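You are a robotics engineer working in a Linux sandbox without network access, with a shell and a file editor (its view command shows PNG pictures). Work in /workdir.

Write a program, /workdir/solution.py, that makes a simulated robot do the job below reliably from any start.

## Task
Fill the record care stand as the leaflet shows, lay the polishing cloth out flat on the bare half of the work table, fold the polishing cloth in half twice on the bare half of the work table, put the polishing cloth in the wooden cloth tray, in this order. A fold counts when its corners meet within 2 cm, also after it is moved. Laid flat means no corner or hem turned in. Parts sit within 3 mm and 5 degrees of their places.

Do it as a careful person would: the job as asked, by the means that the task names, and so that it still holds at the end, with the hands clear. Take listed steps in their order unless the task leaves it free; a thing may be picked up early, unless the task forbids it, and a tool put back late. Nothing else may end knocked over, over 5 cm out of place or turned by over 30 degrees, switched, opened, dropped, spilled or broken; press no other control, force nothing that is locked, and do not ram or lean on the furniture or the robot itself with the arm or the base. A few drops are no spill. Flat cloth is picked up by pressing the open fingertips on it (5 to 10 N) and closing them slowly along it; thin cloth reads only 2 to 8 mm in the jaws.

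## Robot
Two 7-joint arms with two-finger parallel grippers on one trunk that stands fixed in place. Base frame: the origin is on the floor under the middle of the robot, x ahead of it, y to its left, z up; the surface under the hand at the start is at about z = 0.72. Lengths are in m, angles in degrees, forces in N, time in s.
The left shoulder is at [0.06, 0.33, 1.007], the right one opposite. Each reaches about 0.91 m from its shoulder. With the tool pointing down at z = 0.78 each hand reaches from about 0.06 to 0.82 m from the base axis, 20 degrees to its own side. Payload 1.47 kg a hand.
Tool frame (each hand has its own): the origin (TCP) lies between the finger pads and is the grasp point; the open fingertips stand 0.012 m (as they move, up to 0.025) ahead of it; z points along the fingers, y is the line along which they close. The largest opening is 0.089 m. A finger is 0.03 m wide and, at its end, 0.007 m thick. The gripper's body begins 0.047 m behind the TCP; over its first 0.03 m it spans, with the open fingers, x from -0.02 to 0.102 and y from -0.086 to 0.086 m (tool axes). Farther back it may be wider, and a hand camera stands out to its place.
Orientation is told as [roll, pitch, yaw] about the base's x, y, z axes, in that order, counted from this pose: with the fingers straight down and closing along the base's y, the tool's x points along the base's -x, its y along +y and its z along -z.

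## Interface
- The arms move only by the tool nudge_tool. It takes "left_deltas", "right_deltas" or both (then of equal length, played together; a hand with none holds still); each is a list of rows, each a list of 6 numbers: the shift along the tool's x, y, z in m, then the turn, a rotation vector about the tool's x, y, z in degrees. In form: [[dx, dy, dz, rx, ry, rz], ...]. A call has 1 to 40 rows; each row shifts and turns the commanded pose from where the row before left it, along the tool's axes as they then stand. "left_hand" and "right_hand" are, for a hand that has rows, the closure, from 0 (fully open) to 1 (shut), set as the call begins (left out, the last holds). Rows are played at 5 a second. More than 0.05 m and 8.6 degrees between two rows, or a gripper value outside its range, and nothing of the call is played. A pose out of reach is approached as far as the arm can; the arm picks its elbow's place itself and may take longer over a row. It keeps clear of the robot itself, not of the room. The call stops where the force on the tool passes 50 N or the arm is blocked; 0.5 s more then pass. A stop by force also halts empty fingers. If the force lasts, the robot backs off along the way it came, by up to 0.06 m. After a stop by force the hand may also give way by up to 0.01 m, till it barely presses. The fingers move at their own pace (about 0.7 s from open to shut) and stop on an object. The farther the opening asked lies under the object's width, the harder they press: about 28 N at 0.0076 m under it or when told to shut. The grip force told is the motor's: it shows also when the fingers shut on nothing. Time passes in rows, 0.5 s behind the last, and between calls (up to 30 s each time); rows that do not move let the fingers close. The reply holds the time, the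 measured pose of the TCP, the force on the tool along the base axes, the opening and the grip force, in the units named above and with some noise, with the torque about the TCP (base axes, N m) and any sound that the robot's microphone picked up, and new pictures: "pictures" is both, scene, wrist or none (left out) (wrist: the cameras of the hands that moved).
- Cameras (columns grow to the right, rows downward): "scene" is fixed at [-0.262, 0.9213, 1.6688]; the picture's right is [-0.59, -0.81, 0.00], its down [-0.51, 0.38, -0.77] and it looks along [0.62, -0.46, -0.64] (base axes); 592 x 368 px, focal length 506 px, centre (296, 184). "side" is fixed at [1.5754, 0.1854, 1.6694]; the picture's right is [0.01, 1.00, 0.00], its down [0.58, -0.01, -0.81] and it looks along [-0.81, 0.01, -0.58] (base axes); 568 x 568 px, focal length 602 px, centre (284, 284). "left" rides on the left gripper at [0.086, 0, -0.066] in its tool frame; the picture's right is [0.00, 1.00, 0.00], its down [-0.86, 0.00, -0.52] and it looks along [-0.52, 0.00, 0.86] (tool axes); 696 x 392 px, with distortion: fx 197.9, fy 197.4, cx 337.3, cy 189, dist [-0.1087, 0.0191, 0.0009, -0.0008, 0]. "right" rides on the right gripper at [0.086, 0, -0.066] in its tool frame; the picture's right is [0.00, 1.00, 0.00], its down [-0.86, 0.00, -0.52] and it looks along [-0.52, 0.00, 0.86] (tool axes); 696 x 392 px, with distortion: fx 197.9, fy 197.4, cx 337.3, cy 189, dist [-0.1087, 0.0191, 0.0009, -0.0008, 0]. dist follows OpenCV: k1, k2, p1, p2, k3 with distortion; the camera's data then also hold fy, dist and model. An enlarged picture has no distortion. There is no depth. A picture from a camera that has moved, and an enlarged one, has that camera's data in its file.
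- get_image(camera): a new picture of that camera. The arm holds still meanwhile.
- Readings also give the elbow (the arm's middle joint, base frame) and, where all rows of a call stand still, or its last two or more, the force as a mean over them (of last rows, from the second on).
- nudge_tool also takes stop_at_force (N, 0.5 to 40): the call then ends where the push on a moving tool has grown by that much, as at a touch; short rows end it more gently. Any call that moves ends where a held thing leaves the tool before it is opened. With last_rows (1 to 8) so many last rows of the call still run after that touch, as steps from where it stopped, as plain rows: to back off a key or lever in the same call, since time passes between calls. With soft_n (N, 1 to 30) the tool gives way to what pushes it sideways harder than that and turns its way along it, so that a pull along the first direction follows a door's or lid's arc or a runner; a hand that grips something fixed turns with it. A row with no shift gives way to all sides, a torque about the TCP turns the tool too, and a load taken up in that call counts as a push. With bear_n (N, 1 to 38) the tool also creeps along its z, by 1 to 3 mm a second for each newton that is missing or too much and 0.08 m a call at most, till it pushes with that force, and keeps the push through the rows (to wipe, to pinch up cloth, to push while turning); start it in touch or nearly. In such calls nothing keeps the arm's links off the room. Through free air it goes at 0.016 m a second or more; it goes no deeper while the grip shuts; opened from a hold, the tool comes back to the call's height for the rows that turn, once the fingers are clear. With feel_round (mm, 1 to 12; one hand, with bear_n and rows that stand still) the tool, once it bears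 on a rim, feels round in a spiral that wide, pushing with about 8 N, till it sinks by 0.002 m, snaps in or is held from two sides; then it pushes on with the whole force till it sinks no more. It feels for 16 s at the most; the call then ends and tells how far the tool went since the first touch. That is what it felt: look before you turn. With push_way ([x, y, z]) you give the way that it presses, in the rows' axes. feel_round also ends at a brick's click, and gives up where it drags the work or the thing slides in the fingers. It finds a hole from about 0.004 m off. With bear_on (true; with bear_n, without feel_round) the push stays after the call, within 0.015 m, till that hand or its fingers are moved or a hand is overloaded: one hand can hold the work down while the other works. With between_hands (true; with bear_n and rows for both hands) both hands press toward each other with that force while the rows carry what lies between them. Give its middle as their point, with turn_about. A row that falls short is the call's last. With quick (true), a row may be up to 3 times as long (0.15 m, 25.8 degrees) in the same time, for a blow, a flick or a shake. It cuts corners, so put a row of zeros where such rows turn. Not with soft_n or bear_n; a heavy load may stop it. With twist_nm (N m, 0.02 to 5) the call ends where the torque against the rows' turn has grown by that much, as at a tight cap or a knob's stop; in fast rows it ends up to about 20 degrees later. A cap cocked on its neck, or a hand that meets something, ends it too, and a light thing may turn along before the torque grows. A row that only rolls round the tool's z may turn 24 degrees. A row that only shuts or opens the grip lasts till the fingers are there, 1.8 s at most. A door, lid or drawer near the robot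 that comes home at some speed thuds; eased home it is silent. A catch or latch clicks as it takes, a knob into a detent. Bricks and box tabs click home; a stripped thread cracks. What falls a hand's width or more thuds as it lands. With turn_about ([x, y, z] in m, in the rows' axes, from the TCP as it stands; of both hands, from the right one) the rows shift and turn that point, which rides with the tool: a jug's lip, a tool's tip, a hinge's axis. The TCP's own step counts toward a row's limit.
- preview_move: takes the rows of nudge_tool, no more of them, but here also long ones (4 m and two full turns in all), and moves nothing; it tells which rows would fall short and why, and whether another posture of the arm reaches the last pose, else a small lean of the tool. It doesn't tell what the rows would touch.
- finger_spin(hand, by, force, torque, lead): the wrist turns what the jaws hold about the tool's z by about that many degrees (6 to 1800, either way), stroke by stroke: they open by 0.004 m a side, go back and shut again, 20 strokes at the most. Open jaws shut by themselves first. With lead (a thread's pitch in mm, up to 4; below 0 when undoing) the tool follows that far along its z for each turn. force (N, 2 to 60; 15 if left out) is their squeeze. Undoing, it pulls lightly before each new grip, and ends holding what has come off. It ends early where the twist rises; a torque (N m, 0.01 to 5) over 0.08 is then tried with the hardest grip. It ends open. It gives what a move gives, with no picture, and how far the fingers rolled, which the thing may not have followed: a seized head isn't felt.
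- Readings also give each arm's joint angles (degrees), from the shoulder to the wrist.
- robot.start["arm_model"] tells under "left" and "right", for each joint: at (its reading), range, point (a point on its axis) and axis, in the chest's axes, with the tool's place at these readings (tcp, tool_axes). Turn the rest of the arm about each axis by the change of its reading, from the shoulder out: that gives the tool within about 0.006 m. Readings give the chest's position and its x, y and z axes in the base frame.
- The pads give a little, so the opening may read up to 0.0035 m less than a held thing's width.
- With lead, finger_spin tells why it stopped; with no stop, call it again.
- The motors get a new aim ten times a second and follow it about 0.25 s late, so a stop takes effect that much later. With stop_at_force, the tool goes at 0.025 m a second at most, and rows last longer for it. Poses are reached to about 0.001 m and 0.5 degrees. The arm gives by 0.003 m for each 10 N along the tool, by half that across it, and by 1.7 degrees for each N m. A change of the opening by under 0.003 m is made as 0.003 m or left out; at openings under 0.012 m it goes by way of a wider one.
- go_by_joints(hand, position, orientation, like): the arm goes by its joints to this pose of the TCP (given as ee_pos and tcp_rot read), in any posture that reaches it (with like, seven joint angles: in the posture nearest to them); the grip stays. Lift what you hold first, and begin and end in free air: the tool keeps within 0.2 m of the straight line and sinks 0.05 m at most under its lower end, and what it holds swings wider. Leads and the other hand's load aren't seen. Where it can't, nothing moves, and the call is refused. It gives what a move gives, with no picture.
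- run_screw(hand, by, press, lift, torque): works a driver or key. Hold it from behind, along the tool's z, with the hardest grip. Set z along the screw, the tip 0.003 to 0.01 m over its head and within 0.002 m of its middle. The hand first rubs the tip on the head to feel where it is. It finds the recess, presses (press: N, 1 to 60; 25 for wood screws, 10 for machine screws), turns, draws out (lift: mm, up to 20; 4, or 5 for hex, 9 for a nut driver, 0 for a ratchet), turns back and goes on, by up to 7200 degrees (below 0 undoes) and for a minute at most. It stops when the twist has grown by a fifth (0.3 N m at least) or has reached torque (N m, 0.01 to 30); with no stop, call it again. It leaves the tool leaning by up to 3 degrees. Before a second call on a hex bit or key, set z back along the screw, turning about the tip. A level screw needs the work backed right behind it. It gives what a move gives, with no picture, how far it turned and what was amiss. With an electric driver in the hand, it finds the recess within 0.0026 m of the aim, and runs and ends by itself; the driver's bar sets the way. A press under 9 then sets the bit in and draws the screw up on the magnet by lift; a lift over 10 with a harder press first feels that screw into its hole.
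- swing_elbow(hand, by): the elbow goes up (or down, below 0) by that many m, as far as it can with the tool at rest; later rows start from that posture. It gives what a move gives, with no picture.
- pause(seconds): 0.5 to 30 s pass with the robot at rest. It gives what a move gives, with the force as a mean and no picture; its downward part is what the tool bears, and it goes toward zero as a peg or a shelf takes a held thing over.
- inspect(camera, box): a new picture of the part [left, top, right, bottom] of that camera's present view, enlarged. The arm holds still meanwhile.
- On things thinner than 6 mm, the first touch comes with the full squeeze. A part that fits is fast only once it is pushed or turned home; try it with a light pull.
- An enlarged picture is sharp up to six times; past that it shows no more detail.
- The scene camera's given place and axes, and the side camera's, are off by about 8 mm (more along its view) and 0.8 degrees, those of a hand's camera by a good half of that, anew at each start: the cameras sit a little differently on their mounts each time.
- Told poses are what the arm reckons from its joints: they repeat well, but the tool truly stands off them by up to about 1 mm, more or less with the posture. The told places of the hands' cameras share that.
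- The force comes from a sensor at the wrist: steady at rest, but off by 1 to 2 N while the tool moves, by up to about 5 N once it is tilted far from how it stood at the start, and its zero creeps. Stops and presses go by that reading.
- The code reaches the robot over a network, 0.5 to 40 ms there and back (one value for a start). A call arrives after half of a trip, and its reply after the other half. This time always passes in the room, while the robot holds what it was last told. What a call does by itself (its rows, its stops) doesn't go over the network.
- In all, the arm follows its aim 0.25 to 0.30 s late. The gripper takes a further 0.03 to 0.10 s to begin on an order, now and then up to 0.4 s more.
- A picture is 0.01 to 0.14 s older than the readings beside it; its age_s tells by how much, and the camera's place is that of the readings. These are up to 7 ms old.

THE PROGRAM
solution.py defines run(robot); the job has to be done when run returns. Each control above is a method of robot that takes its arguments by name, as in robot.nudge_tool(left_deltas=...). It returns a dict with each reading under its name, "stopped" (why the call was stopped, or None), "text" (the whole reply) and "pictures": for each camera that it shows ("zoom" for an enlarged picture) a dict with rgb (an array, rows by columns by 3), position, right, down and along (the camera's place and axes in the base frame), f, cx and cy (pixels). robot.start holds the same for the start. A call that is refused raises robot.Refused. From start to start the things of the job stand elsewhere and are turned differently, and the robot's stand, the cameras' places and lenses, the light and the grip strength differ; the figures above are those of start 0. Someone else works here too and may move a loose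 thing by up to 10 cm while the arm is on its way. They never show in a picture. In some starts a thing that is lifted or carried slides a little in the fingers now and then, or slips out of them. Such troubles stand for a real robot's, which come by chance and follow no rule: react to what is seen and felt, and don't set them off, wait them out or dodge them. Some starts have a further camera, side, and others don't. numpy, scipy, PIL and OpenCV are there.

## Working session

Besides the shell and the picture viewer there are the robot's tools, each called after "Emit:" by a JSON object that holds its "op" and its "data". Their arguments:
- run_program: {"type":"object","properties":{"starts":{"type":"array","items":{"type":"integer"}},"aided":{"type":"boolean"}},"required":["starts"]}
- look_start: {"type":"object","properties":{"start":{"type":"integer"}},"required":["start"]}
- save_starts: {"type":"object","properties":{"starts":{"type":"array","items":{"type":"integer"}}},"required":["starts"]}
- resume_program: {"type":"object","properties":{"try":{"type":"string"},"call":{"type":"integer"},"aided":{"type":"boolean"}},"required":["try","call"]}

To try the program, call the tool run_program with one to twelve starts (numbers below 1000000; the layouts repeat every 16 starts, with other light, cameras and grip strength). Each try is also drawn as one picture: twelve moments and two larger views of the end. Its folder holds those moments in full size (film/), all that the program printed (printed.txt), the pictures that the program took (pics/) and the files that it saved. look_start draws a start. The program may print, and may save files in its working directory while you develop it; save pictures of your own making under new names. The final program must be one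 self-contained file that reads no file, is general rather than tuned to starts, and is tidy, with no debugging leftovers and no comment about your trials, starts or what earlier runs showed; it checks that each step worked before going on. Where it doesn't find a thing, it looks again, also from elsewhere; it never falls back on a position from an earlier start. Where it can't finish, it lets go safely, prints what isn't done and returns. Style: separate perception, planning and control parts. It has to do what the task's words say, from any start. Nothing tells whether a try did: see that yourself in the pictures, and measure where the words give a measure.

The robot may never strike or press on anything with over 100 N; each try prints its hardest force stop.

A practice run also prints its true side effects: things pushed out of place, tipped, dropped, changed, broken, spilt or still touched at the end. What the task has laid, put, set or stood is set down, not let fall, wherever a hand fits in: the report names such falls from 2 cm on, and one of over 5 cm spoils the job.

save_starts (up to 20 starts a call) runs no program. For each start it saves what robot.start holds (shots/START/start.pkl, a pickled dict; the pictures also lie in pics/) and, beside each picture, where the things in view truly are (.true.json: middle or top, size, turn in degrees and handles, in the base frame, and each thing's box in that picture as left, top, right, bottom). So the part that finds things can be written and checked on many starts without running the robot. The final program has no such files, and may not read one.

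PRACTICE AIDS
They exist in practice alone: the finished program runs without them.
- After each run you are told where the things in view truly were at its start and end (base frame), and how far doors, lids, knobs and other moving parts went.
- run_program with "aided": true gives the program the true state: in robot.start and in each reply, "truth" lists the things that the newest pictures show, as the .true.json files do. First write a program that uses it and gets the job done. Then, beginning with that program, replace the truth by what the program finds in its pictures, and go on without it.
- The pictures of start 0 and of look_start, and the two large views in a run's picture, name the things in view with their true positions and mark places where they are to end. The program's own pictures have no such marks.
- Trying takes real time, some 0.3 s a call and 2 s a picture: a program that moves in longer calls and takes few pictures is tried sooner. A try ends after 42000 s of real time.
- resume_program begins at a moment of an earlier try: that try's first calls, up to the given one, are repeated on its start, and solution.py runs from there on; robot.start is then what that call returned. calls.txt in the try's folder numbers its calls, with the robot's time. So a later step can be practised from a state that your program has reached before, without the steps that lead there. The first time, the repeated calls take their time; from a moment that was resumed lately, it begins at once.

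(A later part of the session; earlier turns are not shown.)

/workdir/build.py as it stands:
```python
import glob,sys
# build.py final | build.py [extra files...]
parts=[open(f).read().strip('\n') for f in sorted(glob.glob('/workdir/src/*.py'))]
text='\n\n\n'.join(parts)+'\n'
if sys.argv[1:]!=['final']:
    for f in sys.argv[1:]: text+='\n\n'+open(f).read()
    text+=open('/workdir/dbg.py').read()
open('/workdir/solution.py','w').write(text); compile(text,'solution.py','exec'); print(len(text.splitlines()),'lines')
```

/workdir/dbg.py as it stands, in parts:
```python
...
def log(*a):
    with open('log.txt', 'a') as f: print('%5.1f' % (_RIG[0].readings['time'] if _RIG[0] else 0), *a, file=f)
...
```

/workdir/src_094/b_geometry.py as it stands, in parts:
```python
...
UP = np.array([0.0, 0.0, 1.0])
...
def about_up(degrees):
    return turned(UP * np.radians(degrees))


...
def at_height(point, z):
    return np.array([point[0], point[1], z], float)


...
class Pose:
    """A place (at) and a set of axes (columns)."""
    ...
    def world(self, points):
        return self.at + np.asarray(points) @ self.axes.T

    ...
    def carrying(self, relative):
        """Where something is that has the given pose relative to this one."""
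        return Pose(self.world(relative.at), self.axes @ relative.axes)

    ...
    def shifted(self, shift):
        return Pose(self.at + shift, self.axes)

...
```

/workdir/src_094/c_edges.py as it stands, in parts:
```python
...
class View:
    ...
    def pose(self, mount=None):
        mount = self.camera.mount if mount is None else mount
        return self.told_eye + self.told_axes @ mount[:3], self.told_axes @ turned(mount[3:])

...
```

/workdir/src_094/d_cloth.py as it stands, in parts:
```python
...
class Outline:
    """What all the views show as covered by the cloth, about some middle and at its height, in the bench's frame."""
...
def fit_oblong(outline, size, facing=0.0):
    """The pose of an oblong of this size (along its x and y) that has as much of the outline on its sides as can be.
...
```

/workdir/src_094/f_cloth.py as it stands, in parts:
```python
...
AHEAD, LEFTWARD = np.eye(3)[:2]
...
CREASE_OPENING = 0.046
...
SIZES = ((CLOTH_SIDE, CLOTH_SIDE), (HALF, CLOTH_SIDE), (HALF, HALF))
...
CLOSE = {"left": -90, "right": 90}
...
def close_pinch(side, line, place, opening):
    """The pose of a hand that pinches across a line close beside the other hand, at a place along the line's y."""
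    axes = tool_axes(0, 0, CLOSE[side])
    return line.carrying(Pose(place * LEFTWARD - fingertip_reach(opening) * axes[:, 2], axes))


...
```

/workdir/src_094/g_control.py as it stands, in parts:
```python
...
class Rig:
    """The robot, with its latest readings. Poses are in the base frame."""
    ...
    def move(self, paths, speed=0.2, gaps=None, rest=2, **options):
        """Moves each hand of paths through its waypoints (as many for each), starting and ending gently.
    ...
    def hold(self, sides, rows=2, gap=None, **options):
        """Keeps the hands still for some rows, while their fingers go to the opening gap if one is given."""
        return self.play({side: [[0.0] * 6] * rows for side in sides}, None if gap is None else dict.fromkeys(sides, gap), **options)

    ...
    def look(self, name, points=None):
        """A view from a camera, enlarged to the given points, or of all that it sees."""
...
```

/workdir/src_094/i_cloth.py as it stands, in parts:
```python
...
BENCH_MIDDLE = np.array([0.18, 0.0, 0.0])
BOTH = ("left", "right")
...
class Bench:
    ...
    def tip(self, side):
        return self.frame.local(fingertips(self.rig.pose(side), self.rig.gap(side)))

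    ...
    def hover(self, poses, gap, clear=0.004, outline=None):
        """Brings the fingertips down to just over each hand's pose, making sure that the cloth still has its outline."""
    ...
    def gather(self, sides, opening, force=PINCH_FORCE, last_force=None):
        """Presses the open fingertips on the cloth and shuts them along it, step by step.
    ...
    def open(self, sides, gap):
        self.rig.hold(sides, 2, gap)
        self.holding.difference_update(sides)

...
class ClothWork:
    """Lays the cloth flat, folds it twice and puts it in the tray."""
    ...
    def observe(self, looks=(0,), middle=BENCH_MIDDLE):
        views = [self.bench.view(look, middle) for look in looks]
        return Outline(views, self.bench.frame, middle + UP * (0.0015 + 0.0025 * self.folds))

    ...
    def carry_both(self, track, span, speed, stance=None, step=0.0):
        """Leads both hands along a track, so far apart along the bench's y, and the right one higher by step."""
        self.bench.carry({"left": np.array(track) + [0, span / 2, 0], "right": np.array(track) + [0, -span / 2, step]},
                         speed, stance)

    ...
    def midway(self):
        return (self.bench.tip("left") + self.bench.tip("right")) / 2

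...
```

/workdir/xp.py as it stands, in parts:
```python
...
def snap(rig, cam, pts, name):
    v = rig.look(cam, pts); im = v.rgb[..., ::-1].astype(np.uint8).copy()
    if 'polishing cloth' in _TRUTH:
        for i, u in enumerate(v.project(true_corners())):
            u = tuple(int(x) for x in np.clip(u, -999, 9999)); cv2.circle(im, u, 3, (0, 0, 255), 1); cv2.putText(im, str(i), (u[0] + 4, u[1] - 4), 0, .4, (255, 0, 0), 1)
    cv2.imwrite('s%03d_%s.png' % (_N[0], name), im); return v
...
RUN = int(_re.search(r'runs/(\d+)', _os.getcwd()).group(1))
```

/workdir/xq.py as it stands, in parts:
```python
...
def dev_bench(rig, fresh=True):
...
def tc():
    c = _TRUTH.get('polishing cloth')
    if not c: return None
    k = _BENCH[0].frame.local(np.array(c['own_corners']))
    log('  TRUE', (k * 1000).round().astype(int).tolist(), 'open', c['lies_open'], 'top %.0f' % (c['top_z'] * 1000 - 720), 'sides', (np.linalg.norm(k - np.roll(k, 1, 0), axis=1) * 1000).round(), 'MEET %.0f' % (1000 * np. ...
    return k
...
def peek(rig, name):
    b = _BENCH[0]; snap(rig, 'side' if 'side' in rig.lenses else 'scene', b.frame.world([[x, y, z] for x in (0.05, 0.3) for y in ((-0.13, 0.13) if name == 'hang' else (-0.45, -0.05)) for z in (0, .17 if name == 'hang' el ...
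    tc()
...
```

View /workdir/v/a.png

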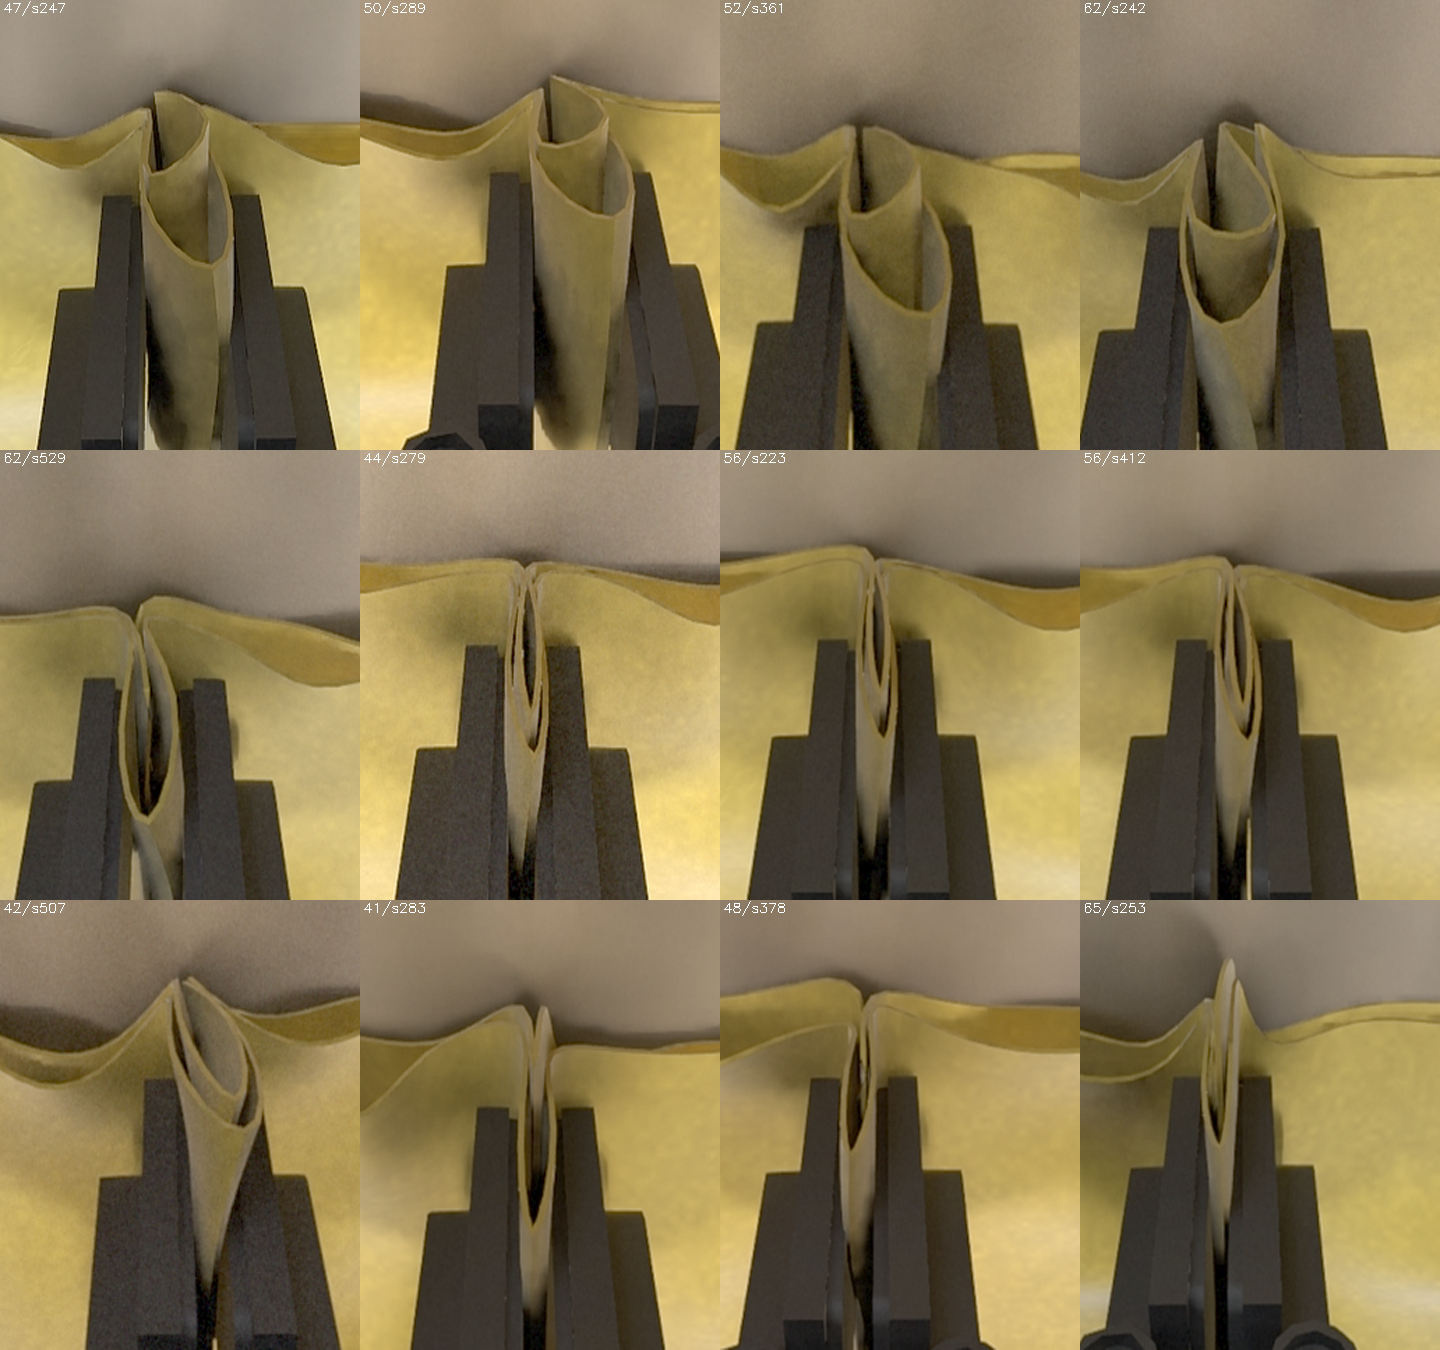

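```bash
cd /workdir && ls runs/0[5-7]*/s*hang* runs/07[6-8]*/s* runs/084*/s* 2>/dev/null | tr '\n' ' '; cat e3.py; cat src/g_control.py; cat src/e_plan.py | head -90
```

```text
runs/069_start8/s021_hang_left.png runs/070_start8/s021_hang_left.png runs/071_start8/s031_hang_left.png runs/072_start8/s024_hang_left.png runs/073_start8/s025_hang_left.png runs/074_start8/s023_hang_left.png runs/075_start8/s024_hang_left.png runs/076_start8/s010_right_left.png runs/076_start8/s013_h10_left.png runs/076_start8/s016_h20_left.png runs/076_start8/s023_bear_left.png runs/076_start8/s027_g38_left.png runs/076_start8/s032_shut_left.png runs/076_start8/s036_hang_left.png runs/076_start8/s036_hang_left.png runs/076_start8/s042_end_left.png runs/076_start8/solution.py runs/077_start8/s003_state.png runs/077_start8/solution.py runs/078_start8/s003_state.png runs/078_start8/s027_pinched_left.png runs/078_start8/s029_hang.png runs/078_start8/s029_hang.png runs/078_start8/s036_state.png runs/078_start8/s045_state.png runs/078_start8/s055_taken.png runs/078_start8/s057_rim.png runs/078_start8/s059_in.png runs/078_start8/s064_state.png runs/078_start8/s065_end.png runs/078_start8/solution.py runs/084_start29/s001_state.png runs/084_start29/s013_ridge_right.png runs/084_start29/s015_tent13.png runs/084_start29/s017_tent28.png runs/084_start29/s019_low.png runs/084_start29/s028_pinched_left.png runs/084_start29/s036_state.png runs/084_start29/solution.py def cp(side, line, y, opening):
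    axes = stance_axes(side, CLOSE)
    return line.carrying(Pose(y * LEFTWARD - fingertip_reach(opening) * axes[:, 2], axes))
def wide(rig, name, side='left'):
    snap(rig, side, rig.pose(side).world([[x, y, z] for x in (-0.03, 0.03) for y in (-0.085, 0.085) for z in (-0.015, 0.09)]), name); tc()
def zipper(c, packet, xs=(0.02, -0.02, -0.055), force=8):
    b = c.bench
    for i, x in enumerate(xs):
        pose = press_pose('right', b.frame, packet.world([x, -(HALF / 2 - 0.012), 0]))
        if i == 0: b.hover({'right': pose}, 0.0, 0.03)
        else: b.move({'right': [c.rig.pose('right').shifted(UP * 0.028), pose.shifted(UP * 0.03)]}, 0.12, rest=0)
        b.move({'right': [pose.shifted(UP * 0.012)]}, 0.06, rest=0)
        b.bear(['right'], force); log('  pressed', b.tip('right') * 1000)
    b.lift_off(['right'])
def finish_fold(c, step):
    b = c.bench
    span, middle, lane = c.span() - 0.001, at_height(c.midway(), 0), c.midway() * LEFTWARD
    c.carry_both([middle + UP * 0.06, middle + UP * 0.15, lane + [-0.04, 0, 0.15]], span, 0.15, CLOSE, step)
    c.carry_both(lane + [[-0.04, 0, 0.05], [0.0, 0, 0.025], [0.05, 0, 0.008], [0.15, 0, 0.004]], span, 0.12, CLOSE, step)
    b.open(BOTH, 0.018); c.folds, c.crease = 2, 0.0
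    c.carry_both([c.midway() + UP * 0.06], span, 0.15, CLOSE)
    c.carry_both([c.midway() + UP * 0.04], 0.28, 0.2, CLOSE)
    o = c.observe(); c.report(o)
    return fit_oblong(o, SIZES[2], 0.0)
def trial(c, yr, yl, fr, lifts, opening, fl, step):
    b, rig = c.bench, c.rig
    c.folds, c.crease = 1, -90.0
    o = Outline([rig.look("left", b.frame.world(BENCH_MIDDLE + [[x, y, 0] for x in (-0.21, 0.2) for y in (-0.27, 0.27)]))], b.frame, BENCH_MIDDLE + UP * 0.004)
    c.report(o); strip = find_folded(o, 1, -90.0)
    line = b.frame.carrying(strip).carrying(Pose(np.zeros(3), about_up(90)))
    ridge, gathering = cp('right', line, -yr, CREASE_OPENING), cp('left', line, yl, opening)
    b.hover({"left": gathering.shifted(UP * 0.04), "right": ridge}, CREASE_OPENING)
    b.gather(['right'], CREASE_OPENING, fr); jaws(rig, 'ridge', ['right'])
    drift = line.axes[:, 0] * line.local(fingertips(rig.pose("right")))[0]; log('  drift', drift * 1000)
    base = rig.pose('right')
    for h in lifts:
        b.move({"right": [base.shifted(UP * h)], "left": [gathering.shifted(drift + UP * 0.045)]}, 0.06, {"left": opening}); wide(rig, 'tent%d' % (h * 1000))
    b.lower({"left": gathering.shifted(drift)}); wide(rig, 'low')
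    b.gather(['left'], opening, fl); c.peek('pinched')
    return finish_fold(c, step)
def run(robot):
    rig = Rig(robot); b = dev_bench(rig, False); c = ClothWork(rig, b)
    p = trial(c, 0.070, 0.050, 15, (0.013, 0.028), 0.064, 6, 0.0165)
# ======================================================================================
# Control: moving the hands and taking pictures
# ======================================================================================

class Setback(Exception):
    """A step didn't work, but may work when it is tried again."""


class Unfinished(Exception):
    """The job can't be carried on."""


class Rig:
    """The robot, with its latest readings. Poses are in the base frame."""

    def __init__(self, robot):
        self.robot = robot
        self.readings = dict(robot.start)
        self.lenses = robot.start["pictures"]
        self.cameras = {name: Camera() for name in self.lenses}

    def call(self, control, **arguments):
        reply = getattr(self.robot, control)(**arguments)
        self.readings.update(reply)
        return reply

    @property
    def time(self):
        return self.readings["time"]

    def pose(self, side):
        return Pose(self.readings[f"{side}_ee_pos"], tool_axes(*self.readings[f"{side}_tcp_rot"]))

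    def gap(self, side):
        return self.readings[f"{side}_finger_gap"]

    def grip(self, side):
        return self.readings[f"{side}_grip_force"]

    def hand(self, side, whole=True):
        return Body(hand_shape(self.gap(side), whole), self.pose(side).at, self.pose(side).axes)

    def force(self, side):
        return np.array(self.readings[f"{side}_wrist_force"])

    def torque(self, side):
        """The torque on the tool, about its own axes."""
        return np.array(self.readings[f"{side}_wrist_torque"]) @ self.pose(side).axes

    def move(self, paths, speed=0.2, gaps=None, rest=2, **options):
        """Moves each hand of paths through its waypoints (as many for each), starting and ending gently.
        gaps are openings to take as the move begins. Returns why the move was stopped, or None."""
        tracks = {side: [self.pose(side), *path] for side, path in paths.items()}
        legs = np.max([[max(np.linalg.norm(b.at - a.at) * 5 / speed, np.linalg.norm(a.turn_to(b)) / 7.5) + 1e-6
                        for a, b in zip(track, track[1:])] for track in tracks.values()], axis=0)
        marks = np.r_[0, np.cumsum(legs)]
        count = int(np.ceil(marks[-1])) + (2 if marks[-1] > 1 else 0)
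        paces = np.minimum(np.minimum(np.arange(count) + 1, count - np.arange(count)) / 3, 1)
        places = np.interp(np.cumsum(paces) / paces.sum() * marks[-1], marks, np.arange(len(marks)))
        rows = {}
        for side, track in tracks.items():
            legs_reached = np.minimum(places.astype(int), len(track) - 2)
            poses = [track[0], *(track[leg].toward(track[leg + 1], place - leg) for leg, place in zip(legs_reached, places))]
            rows[side] = [[*map(float, a.local(b.at)), *map(float, a.turn_to(b))] for a, b in zip(poses, poses[1:])]
        stopped = self.play({side: rows[side] + [[0.0] * 6] * rest for side in rows}, gaps, **options)
        if not stopped and any(np.linalg.norm(self.pose(side).at - path[-1].at) > 0.02 for side, path in paths.items()):
            return "the arm fell short of its goal"
        return stopped

    def play(self, rows, gaps=None, **options):
        closures = {f"{side}_hand": float(np.clip(1 - gap / WIDEST_GAP, 0, 1)) for side, gap in (gaps or {}).items()}
        for first in range(0, len(next(iter(rows.values()))), 40):
            deltas = {f"{side}_deltas": side_rows[first:first + 40] for side, side_rows in rows.items()}
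            stopped = self.call("nudge_tool", **deltas, **closures, **options)["stopped"]
            if stopped:
                return stopped
            closures = {}
        return None

    def hold(self, sides, rows=2, gap=None, **options):
        """Keeps the hands still for some rows, while their fingers go to the opening gap if one is given."""
        return self.play({side: [[0.0] * 6] * rows for side in sides}, None if gap is None else dict.fromkeys(sides, gap), **options)

    def settle(self, side, goal):
        """Takes out what is left sideways between the hand and a goal that it has nearly reached."""
        for _ in range(3):
            if apart(self.pose(side).at, goal.at) < 0.0006:
                break
            self.move({side: [goal]}, speed=0.05, rest=1)

    def take_posture(self, side, position, yaw):
        """Goes by the joints to a pose in free air, with the elbow up and the last joint on its outer side."""
        joints = [0, 0, 0, 90, 0, 90, -135]
        self.call("go_by_joints", hand=side, position=position, orientation=[0, 0, yaw], like=joints)

    def look(self, name, points=None):
        """A view from a camera, enlarged to the given points, or of all that it sees."""
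        lens = self.lenses[name]
        size = np.array(lens["rgb"].shape[1::-1])
        low, high = np.zeros(2), size
        if points is not None:
            camera = (self.pose(name).carrying(HAND_CAMERA) if name in SIDES
                      else Pose(lens["position"], np.c_[lens["right"], lens["down"], lens["along"]]))
            seen = camera.local(points)
            pixels = seen[:, :2] / np.maximum(seen[:, 2:], 0.02)
            squared = np.minimum((pixels ** 2).sum(axis=1, keepdims=True), 4.0)
            k1, k2 = lens.get("dist", (0, 0))[:2]
            pixels = np.clip(pixels * (1 + k1 * squared + k2 * squared ** 2) * lens["f"] + [lens["cx"], lens["cy"]], 0, size)
            half = size / 2 * np.clip((np.ptp(pixels, axis=0) / size).max(), 0.17, 1.0)
            middle = np.clip((pixels.min(axis=0) + pixels.max(axis=0)) / 2, half, size - half)
            low, high = middle - half, middle + half
        picture = self.call("inspect", camera=name, box=[int(round(edge)) for edge in (*low, *high)])["pictures"]["zoom"]
        return View(picture, self.cameras[name], [self.hand(side, side != name) for side in SIDES])
# ======================================================================================
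# Planning: what the arms reach, how to take a part and which way to go
# ======================================================================================

ARM_LENGTH = 0.638
WRIST_LENGTH = 0.247
MOST_TURN = 336


def stretch(side, pose):
    """How far the arm has to stretch from its shoulder for a pose of the tool."""
    along = pose.axes[:, 2]
    wrist = pose.at - WRIST_LENGTH * along - SHOULDERS[side]
    return float(np.hypot(wrist @ along, np.linalg.norm(np.cross(wrist, along)) - 0.076))


def tool_yaw(axes):
    return heading(axes[:, 1]) - 90.0


def wrist_turn(side, pose):
    """The tool's yaw, counted outward from the line of the arm. The last joint's stop lies at zero."""
    return (SIDES[side] * (tool_yaw(pose.axes) - heading(pose.at - SHOULDERS[side])) + 20.0) % 360.0 - 20.0


def reachable(side, pose, most_turn=215):
    return stretch(side, pose) < ARM_LENGTH and 12 <= wrist_turn(side, pose) <= most_turn


def is_cramped(side, pose):
    """Whether the wrist is so near the shoulder that the elbow is at its stop."""
    return np.linalg.norm(pose.at - WRIST_LENGTH * pose.axes[:, 2] - SHOULDERS[side]) < 0.215


def within_reach(side, pose):
    """The pose, with the fingers leaning away from the shoulder, or toward it, as much as the arm needs to get there."""
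    hinge = np.cross(unit(at_height(pose.at - SHOULDERS[side], 0)), UP) * (-1 if is_cramped(side, pose) else 1)
    for lean in range(0, 61):
        leaned = Pose(pose.at, turned(hinge * np.radians(lean)) @ pose.axes)
        if stretch(side, leaned) < ARM_LENGTH - 0.004 and not is_cramped(side, leaned):
            break
    return leaned


def yaw_for(side, point, turn):
    """The tool's yaw that has the wrist turned by so much at a point."""
    return heading(point - SHOULDERS[side]) + SIDES[side] * turn


def look_pose(side, eye, target, yaw):
    """A pose of the tool that has its camera at eye, and target in the part of the picture that the gripper leaves free."""
    ahead = np.degrees(np.arctan2((target - eye) @ about_up(yaw)[:, 0], eye[2] - target[2]))
    axes = tool_axes(0, np.clip(14.0 - ahead, -30, 15), yaw)
    return within_reach(side, Pose(eye - axes @ HAND_CAMERA.at, axes))


def clearances(points, obstacles):
    """The least distance of the points from each obstacle."""
    return np.array([obstacle.distance(points).min() for obstacle in obstacles])


def between(side, start, goal, spacing=0.03):
    """Poses from start (left out) to goal, along which the wrist doesn't pass its stop."""
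    swing = SIDES[side] * (wrist_turn(side, goal) - wrist_turn(side, start))
    swing += wrapped(heading(goal.at - SHOULDERS[side]) - heading(start.at - SHOULDERS[side]))
    unswung = Pose(goal.at, about_up(-swing) @ goal.axes)
    count = 1 + int(max(np.linalg.norm(goal.at - start.at) / spacing, abs(swing) / 15))
    poses = [(share, start.toward(unswung, share)) for share in np.linspace(0, 1, count + 1)[1:]]
    return [Pose(pose.at, about_up(share * swing) @ pose.axes) for share, pose in poses]


def route(side, start, goal, skin, obstacles, margin):
    """Waypoints up, across and down, as low as keeps the skin (points in the tool's frame) off the obstacles."""
    for floor in np.arange(min(start.at[2], goal.at[2]), 1.1, 0.008):
        ends = [Pose(at_height(pose.at, max(pose.at[2], floor)), pose.axes) for pose in (start, goal)]
        across = [ends[0], *between(side, *ends)]
        if all(clearances(pose.world(skin), obstacles).min() > margin for pose in across):
            break
    return [*across, goal]


@dataclass
class Grasp:
    """pose is the tool's pose relative to the part; width is the part's width between the fingers."""
    pose: Pose
    width: float

    @property
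    def opening(self):
        return self.width + 0.014
```

```bash
cd /workdir && ls runs/05[3-9]*/s0* runs/060*/s0* runs/06[34]*/s0* | tr '\n' ' '; python - <<'EOF'
import glob,cv2,numpy as np
ims=[]
for f in sorted(glob.glob('runs/076*/s0[0-3]*.png'))[:6]+sorted(glob.glob('runs/084*/s01[5-9]*.png'))+glob.glob('runs/078*/s029*'):
    i=cv2.imread(f); i=cv2.resize(i,(464,261),interpolation=cv2.INTER_AREA); cv2.putText(i,f[5:-4],(3,12),0,.45,(255,255,255),1); ims.append(i)
for s,n in [(47,235),(44,None)]:
    pass
ims+=[0*ims[0]]*(-len(ims)%3)
cv2.imwrite('v/a.png',np.vstack([np.hstack(ims[i:i+3]) for i in range(0,len(ims),3)]))
EOF
```

```text
runs/053_start8/s009_pinched_left.png runs/053_start8/s020_fold2.png runs/053_start8/s022_flap.png runs/054_start8/s010_pinched_left.png runs/054_start8/s021_fold2.png runs/054_start8/s023_flap.png runs/055_start8/s011_pinched_left.png runs/055_start8/s013_open_left.png runs/055_start8/s015_up_left.png runs/055_start8/s024_pinched_left.png runs/055_start8/s026_open_left.png runs/055_start8/s028_up_left.png runs/055_start8/s039_pinched_left.png runs/055_start8/s041_open_left.png runs/055_start8/s043_up_left.png runs/056_start8/s013_pinched_left.png runs/056_start8/s022_packet.png runs/057_start8/s015_pinched_left.png runs/057_start8/s024_packet.png runs/058_start8/s013_pinched_left.png runs/058_start8/s022_packet.png runs/059_start8/s010_pinched_left.png runs/059_start8/s021_packet.png runs/060_start8/s010_pinched_left.png runs/060_start8/s021_packet.png runs/063_start8/s006_pre_left.png runs/063_start8/s017_pinched_left.png runs/063_start8/s028_packet.png runs/064_start8/s006_pre_left.png runs/064_start8/s016_pinched_left.png runs/064_start8/s027_packet.png 
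```

View /workdir/v/a.png

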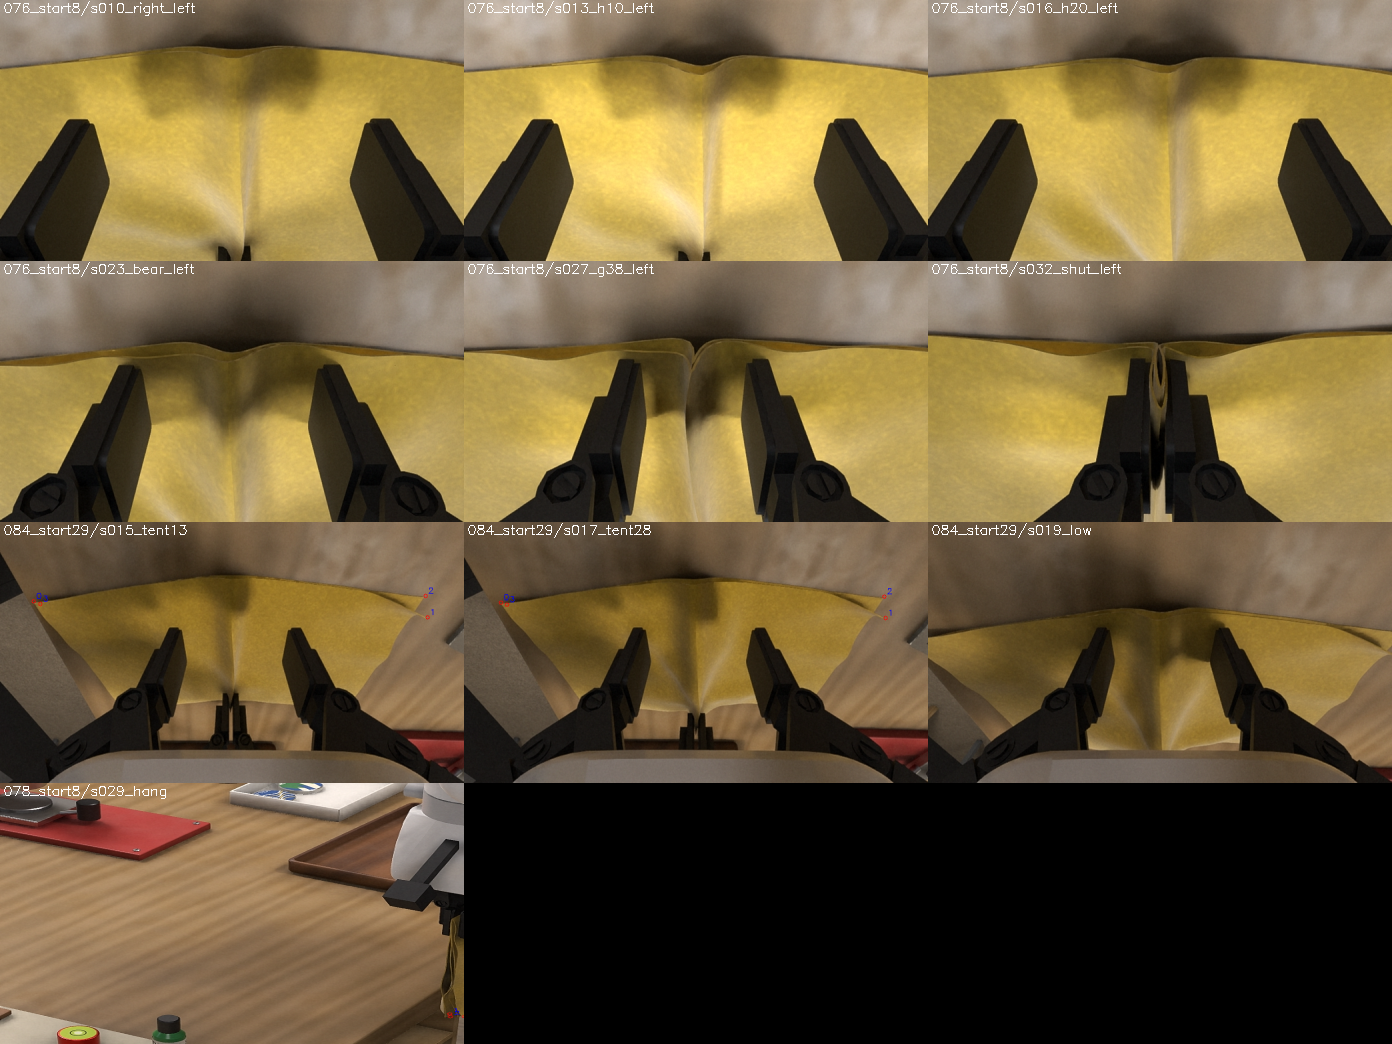

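```bash
cd /workdir
grep -n "fold_second" -B6 runs/093_start32/log.txt | cut -c1-200 | head -12; sed -n 136,142p runs/093_start32/calls.txt | cut -c1-150
cat > e3.py <<'EOF'
def profile(rig, b, name, out=0.07):
    """left camera from beyond the hems, low"""
    snap(rig, 'left', rig.pose('left').world([[x, y, z] for x in (-0.10, 0.0) for y in (-0.075, 0.075) for z in (0.0, 0.06)]), name)
    log('  PIC', name, 'tipR', b.tip('right') * 1000, 'tipL', b.tip('left') * 1000); tc()
def wide(rig, name, side='left'):
    snap(rig, side, rig.pose(side).world([[x, y, z] for x in (-0.03, 0.03) for y in (-0.06, 0.06) for z in (-0.015, 0.07)]), name); tc()
def finish_fold(c, step):
    b = c.bench
    span, middle, lane = c.span() - 0.001, at_height(c.midway(), 0), -0.095 * LEFTWARD
    c.carry_both([middle + UP * 0.06, middle + UP * 0.15, lane + [-0.04, 0, 0.15]], span, 0.15, CLOSE, step)
    c.carry_both(lane + [[-0.04, 0, 0.05], [0.0, 0, 0.025], [0.05, 0, 0.008], [0.15, 0, 0.004]], span, 0.12, CLOSE, step)
    b.open(BOTH, 0.018); c.folds, c.crease = 2, 0.0
    c.carry_both([c.midway() + UP * 0.06], span, 0.15, CLOSE)
    c.carry_both([c.midway() + UP * 0.04], 0.28, 0.2, CLOSE)
    o = c.observe(); c.report(o)
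def begin(c):
    b, rig = c.bench, c.rig
    c.folds, c.crease = 1, -90.0
    o = Outline([rig.look("left", b.frame.world(BENCH_MIDDLE + [[x, y, 0] for x in (-0.21, 0.2) for y in (-0.27, 0.27)]))], b.frame, BENCH_MIDDLE + UP * 0.004)
    c.report(o); strip = fit_oblong(o, SIZES[1], -90.0)
    line = b.frame.carrying(strip).carrying(Pose(np.zeros(3), about_up(90)))
    b.hover({"left": close_pinch("left", line, 0.12, 0.085).shifted(UP * 0.016), "right": close_pinch("right", line, -0.07, CREASE_OPENING)}, CREASE_OPENING)
    b.gather(['right'], CREASE_OPENING, 15); c.peek('ridge')
    return line
def run(robot):
    rig = Rig(robot); b = dev_bench(rig, False); c = ClothWork(rig, b)
    line = begin(c)
    def both(drag, lift, place=0.12, up=0.012, gap=0.085, speed=0.05):
        b.move({"right": [close_pinch("right", line, -0.07 - drag, 0.0).shifted(UP * lift)], "left": [close_pinch("left", line, place - drag, gap).shifted(UP * up)]}, speed, {"left": gap}, rest=1)
    both(0, 0.02); profile(rig, b, 'd0')
    for d in (0.02, 0.04, 0.06):
        both(d, 0.02); profile(rig, b, 'd%d' % (d * 1000))
    both(0.06, 0.035); profile(rig, b, 'h35')
    both(0.06, 0.035, 0.12, 0.03); both(0.06, 0.035, 0.05, 0.03)
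    b.move({"left": [close_pinch("left", line, 0.05 - 0.06, 0.0).shifted(UP * 0.004)]}, 0.05, rest=1); wide(rig, 'low')
    for g in (0.046, 0.024, 0.0):
        rig.hold(['left'], 2, g); wide(rig, 'g%d' % (g * 1000))
    b.holding.add('left'); c.peek('squeezed')
    finish_fold(c, 0.02)
EOF
python build.py xp.py xq.py e3.py
```

```text
164-255.4 #136 nudge 16 {'bear_n': 5} l [546.5 140.9 737. ] [-0.1 -0.1 90.1] gap 80.4 g2 F[0.5 1.1 4.1] 
165-257.0 #137 nudge 5  l [544.8 140.6 813.7] [-0.1  0.  89.7] gap 79.5 g0 F[-0.3  0.8 -0.9] 
166-261.0 #138 nudge 17 {'left_hand': 1.0} l [ 530.9  181.2 1078.7] [-0.2 -3.  -0.1] gap 0.0 g22 F[ 0.   0.6 -0.5] r [ 359.9 -360.6 1049.8] [  0.2   0.3 -49.6] gap 18.3 g0 F[ 0.1 -0.2  0.1] 
167-261.0 #139 look left
168-261.0   SEEN f1 area 0.50 [175.2 -40.1] -86.9 sides [-3. -3. -3. -3.] [2. 3. 4. 2.] corners [3. 4. 2. 4.] excess [1.6 2.9]
169-261.0   TRUE [[11, 25, 1], [323, 42, 3], [332, 42, 1], [19, 26, 2]] open 0.51 top 7 sides [  8. 312.   9. 313.] MEET 321
170:261.0 > fold_second
136 255.4 s nudge_tool
137 257.0 s nudge_tool
138 261.0 s nudge_tool
139 261.0 s inspect
140 269.8 s nudge_tool
141 270.6 s nudge_tool
142 270.6 s inspect
2594 lines
```

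Emit:
{"op": "resume_program", "data": {"try": "093_start32", "call": 139, "aided": true}}

```text
start 32: the program ran to its end; ended at 327 s after 38 calls; force stops 0; side effects: none; picture: runs/095_start32/film.png
truly, at the start (base frame, m): record wash bottle middle [0.53, 0.615, 0.8], turned -90.0 degrees; stylus fluid vial middle [0.45, 0.435, 0.78], turned -90.0 degrees; record weight middle [0.525, 0.53, 0.766], turned -90.0 degrees; single adaptor middle [0.448, 0.496, 0.754], turned -90.0 degrees; velvet record brush middle [0.447, 0.596, 0.763], turned -86.0 degrees; bubble level middle [0.52, 0.445, 0.757], turned -90.0 degrees; polishing cloth middle [0.554, 0.234, 0.742], its own corners [[0.574, 0.213, 0.721], [0.636, 0.168, 0.725], [0.55, 0.274, 0.721], [0.449, 0.256, 0.721]], 21% lying open; bare half of the work table top [0.65, 0.46, 0.72], turned -90.0 degrees; tray top [0.518, -0.177, 0.725], turned -98.0 degrees; cream care board middle [0.565, 0.53, 0.734], turned -90.0 degrees; record care stand middle [0.65, 0.53, 0.76], turned -90.0 degrees; wooden cloth tray middle [0.518, -0.177, 0.731], turned -98.0 degrees
truly, at the end (base frame, m): record wash bottle middle [0.53, 0.615, 0.8], turned -90.0 degrees; stylus fluid vial middle [0.45, 0.435, 0.78], turned -90.0 degrees; record weight middle [0.525, 0.53, 0.766], turned -90.0 degrees; single adaptor middle [0.448, 0.496, 0.754], turned -90.0 degrees; velvet record brush middle [0.447, 0.596, 0.763], turned -86.0 degrees; bubble level middle [0.52, 0.445, 0.757], turned -90.0 degrees; polishing cloth middle [0.484, 0.115, 0.723], its own corners [[0.422, 0.202, 0.724], [0.433, 0.193, 0.721], [0.417, 0.202, 0.721], [0.422, 0.201, 0.723]], 26% lying open; bare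 half of the work table top [0.65, 0.46, 0.72], turned -90.0 degrees; tray top [0.518, -0.177, 0.725], turned -98.0 degrees; wooden cloth tray middle [0.518, -0.177, 0.731], turned -98.0 degrees
truly, parts that move: badge die slide slides from 0 (shut) to 100 (open) mm: 0 at the start, 0 to 0 on the way, 0 at the end; badge press plunger slides from 0 (shut) to 31 (open) mm: -0 at the start, -0 to -0 on the way, -0 at the end
```

```bash
cd /workdir; cat > sm.py <<'EOF'
import glob,cv2,numpy as np,sys
# sm.py RUN cols width -> montage of all s*.png of the run
cols,w=int(sys.argv[2]),int(sys.argv[3]); ims=[]
for f in sorted(glob.glob('runs/'+sys.argv[1]+'*/s[0-9]*.png')):
    if len(sys.argv)>4 and not any(k in f for k in sys.argv[4].split(',')): continue
    i=cv2.imread(f); h=w*9//16; k=min(w/i.shape[1],h/i.shape[0]); i=cv2.resize(i,None,fx=k,fy=k,interpolation=cv2.INTER_AREA); o=np.zeros((h,w,3),np.uint8); o[:i.shape[0],:i.shape[1]]=i[:h,:w]
    cv2.putText(o,f[9:-4].replace('start',''),(3,12),0,.42,(255,255,255),1); ims.append(o)
ims+=[0*ims[0]]*(-len(ims)%cols)
cv2.imwrite('v/a.png',np.vstack([np.hstack(ims[i:i+cols]) for i in range(0,len(ims),cols)]))
EOF
python sm.py 095 3 480; grep -E "TRUE|PIC|GAPS|SEEN|done" runs/095*/log.txt | cut -c1-200
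```

```text
261.0   SEEN f1 area 0.50 [175.5 -40. ] -86.8 sides [-3. -3. -3. -4.] [2. 3. 4. 1.] corners [3. 4. 2. 4.] excess [1.3 2.9] uneven 0.010
261.0   TRUE [[11, 25, 1], [323, 42, 3], [332, 42, 1], [19, 26, 2]] open 0.51 top 7 sides [  8. 312.   9. 313.] MEET 321
280.9   GAPS ridge [(45.9, 0), (3.6, 7)] 
282.5   PIC d0 tipR [ 176.1 -113.6    8. ] tipL [169.2  79.4  12.1]
282.5   TRUE [[14, 5, 1], [322, 21, 3], [331, 19, 1], [22, 7, 2]] open 0.48 top 25 sides [  8. 308.   9. 309.] MEET 317
284.3   PIC d20 tipR [ 180.1 -130.1   19.4] tipL [170.2  60.3  12.2]
284.3   TRUE [[23, 3, 1], [315, 19, 3], [325, 18, 1], [31, 5, 2]] open 0.48 top 35 sides [  8. 292.  10. 294.] MEET 302
286.1   PIC d40 tipR [ 181.7 -149.7   19.9] tipL [170.4  40.2  12. ]
286.1   TRUE [[37, -2, 1], [304, 11, 3], [314, 10, 1], [45, -1, 2]] open 0.45 top 37 sides [  8. 267.  10. 269.] MEET 277
287.9   PIC d60 tipR [ 182.6 -169.8   19.9] tipL [172.3  19.1  12.2]
287.9   TRUE [[49, -12, 1], [293, 0, 3], [303, 0, 1], [57, -12, 2]] open 0.44 top 38 sides [  8. 244.  10. 246.] MEET 254
289.5   PIC h35 tipR [ 182.9 -169.7   34.5] tipL [172.8  20.2  12.2]
289.5   TRUE [[50, -16, 1], [293, -6, 2], [303, -6, 1], [58, -16, 2]] open 0.43 top 50 sides [  8. 243.  10. 245.] MEET 253
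295.4   TRUE [[51, -17, 1], [293, -7, 2], [303, -7, 1], [59, -16, 2]] open 0.42 top 49 sides [  8. 242.  10. 244.] MEET 252
296.8   TRUE [[51, -17, 1], [293, -7, 2], [303, -7, 1], [59, -16, 2]] open 0.42 top 49 sides [  8. 242.  10. 244.] MEET 252
302.5   TRUE [[52, -17, 2], [289, -8, 2], [300, -8, 1], [59, -17, 3]] open 0.42 top 48 sides [  7. 237.  11. 241.] MEET 248
303.9   TRUE [[65, -14, 3], [281, -11, 2], [298, -9, 1], [66, -16, 2]] open 0.39 top 49 sides [  2. 216.  17. 232.] MEET 233
303.9   GAPS squeezed [(5.1, 17), (3.3, 6)] 
327.1   SEEN f2 area 0.25 [114.4 -67.3] -9.5 sides [-2. -3. -4. -2.] [-1.  4.  1.  4.] corners [-1.  3.  5.  2.] excess [ 4.  -1.2] uneven 0.016
327.1   TRUE [[52, 21, 4], [63, 12, 1], [47, 21, 1], [52, 20, 3]] open 0.26 top 17 sides [ 1. 15. 18.  5.] MEET 18
327.1 done real 2056
```

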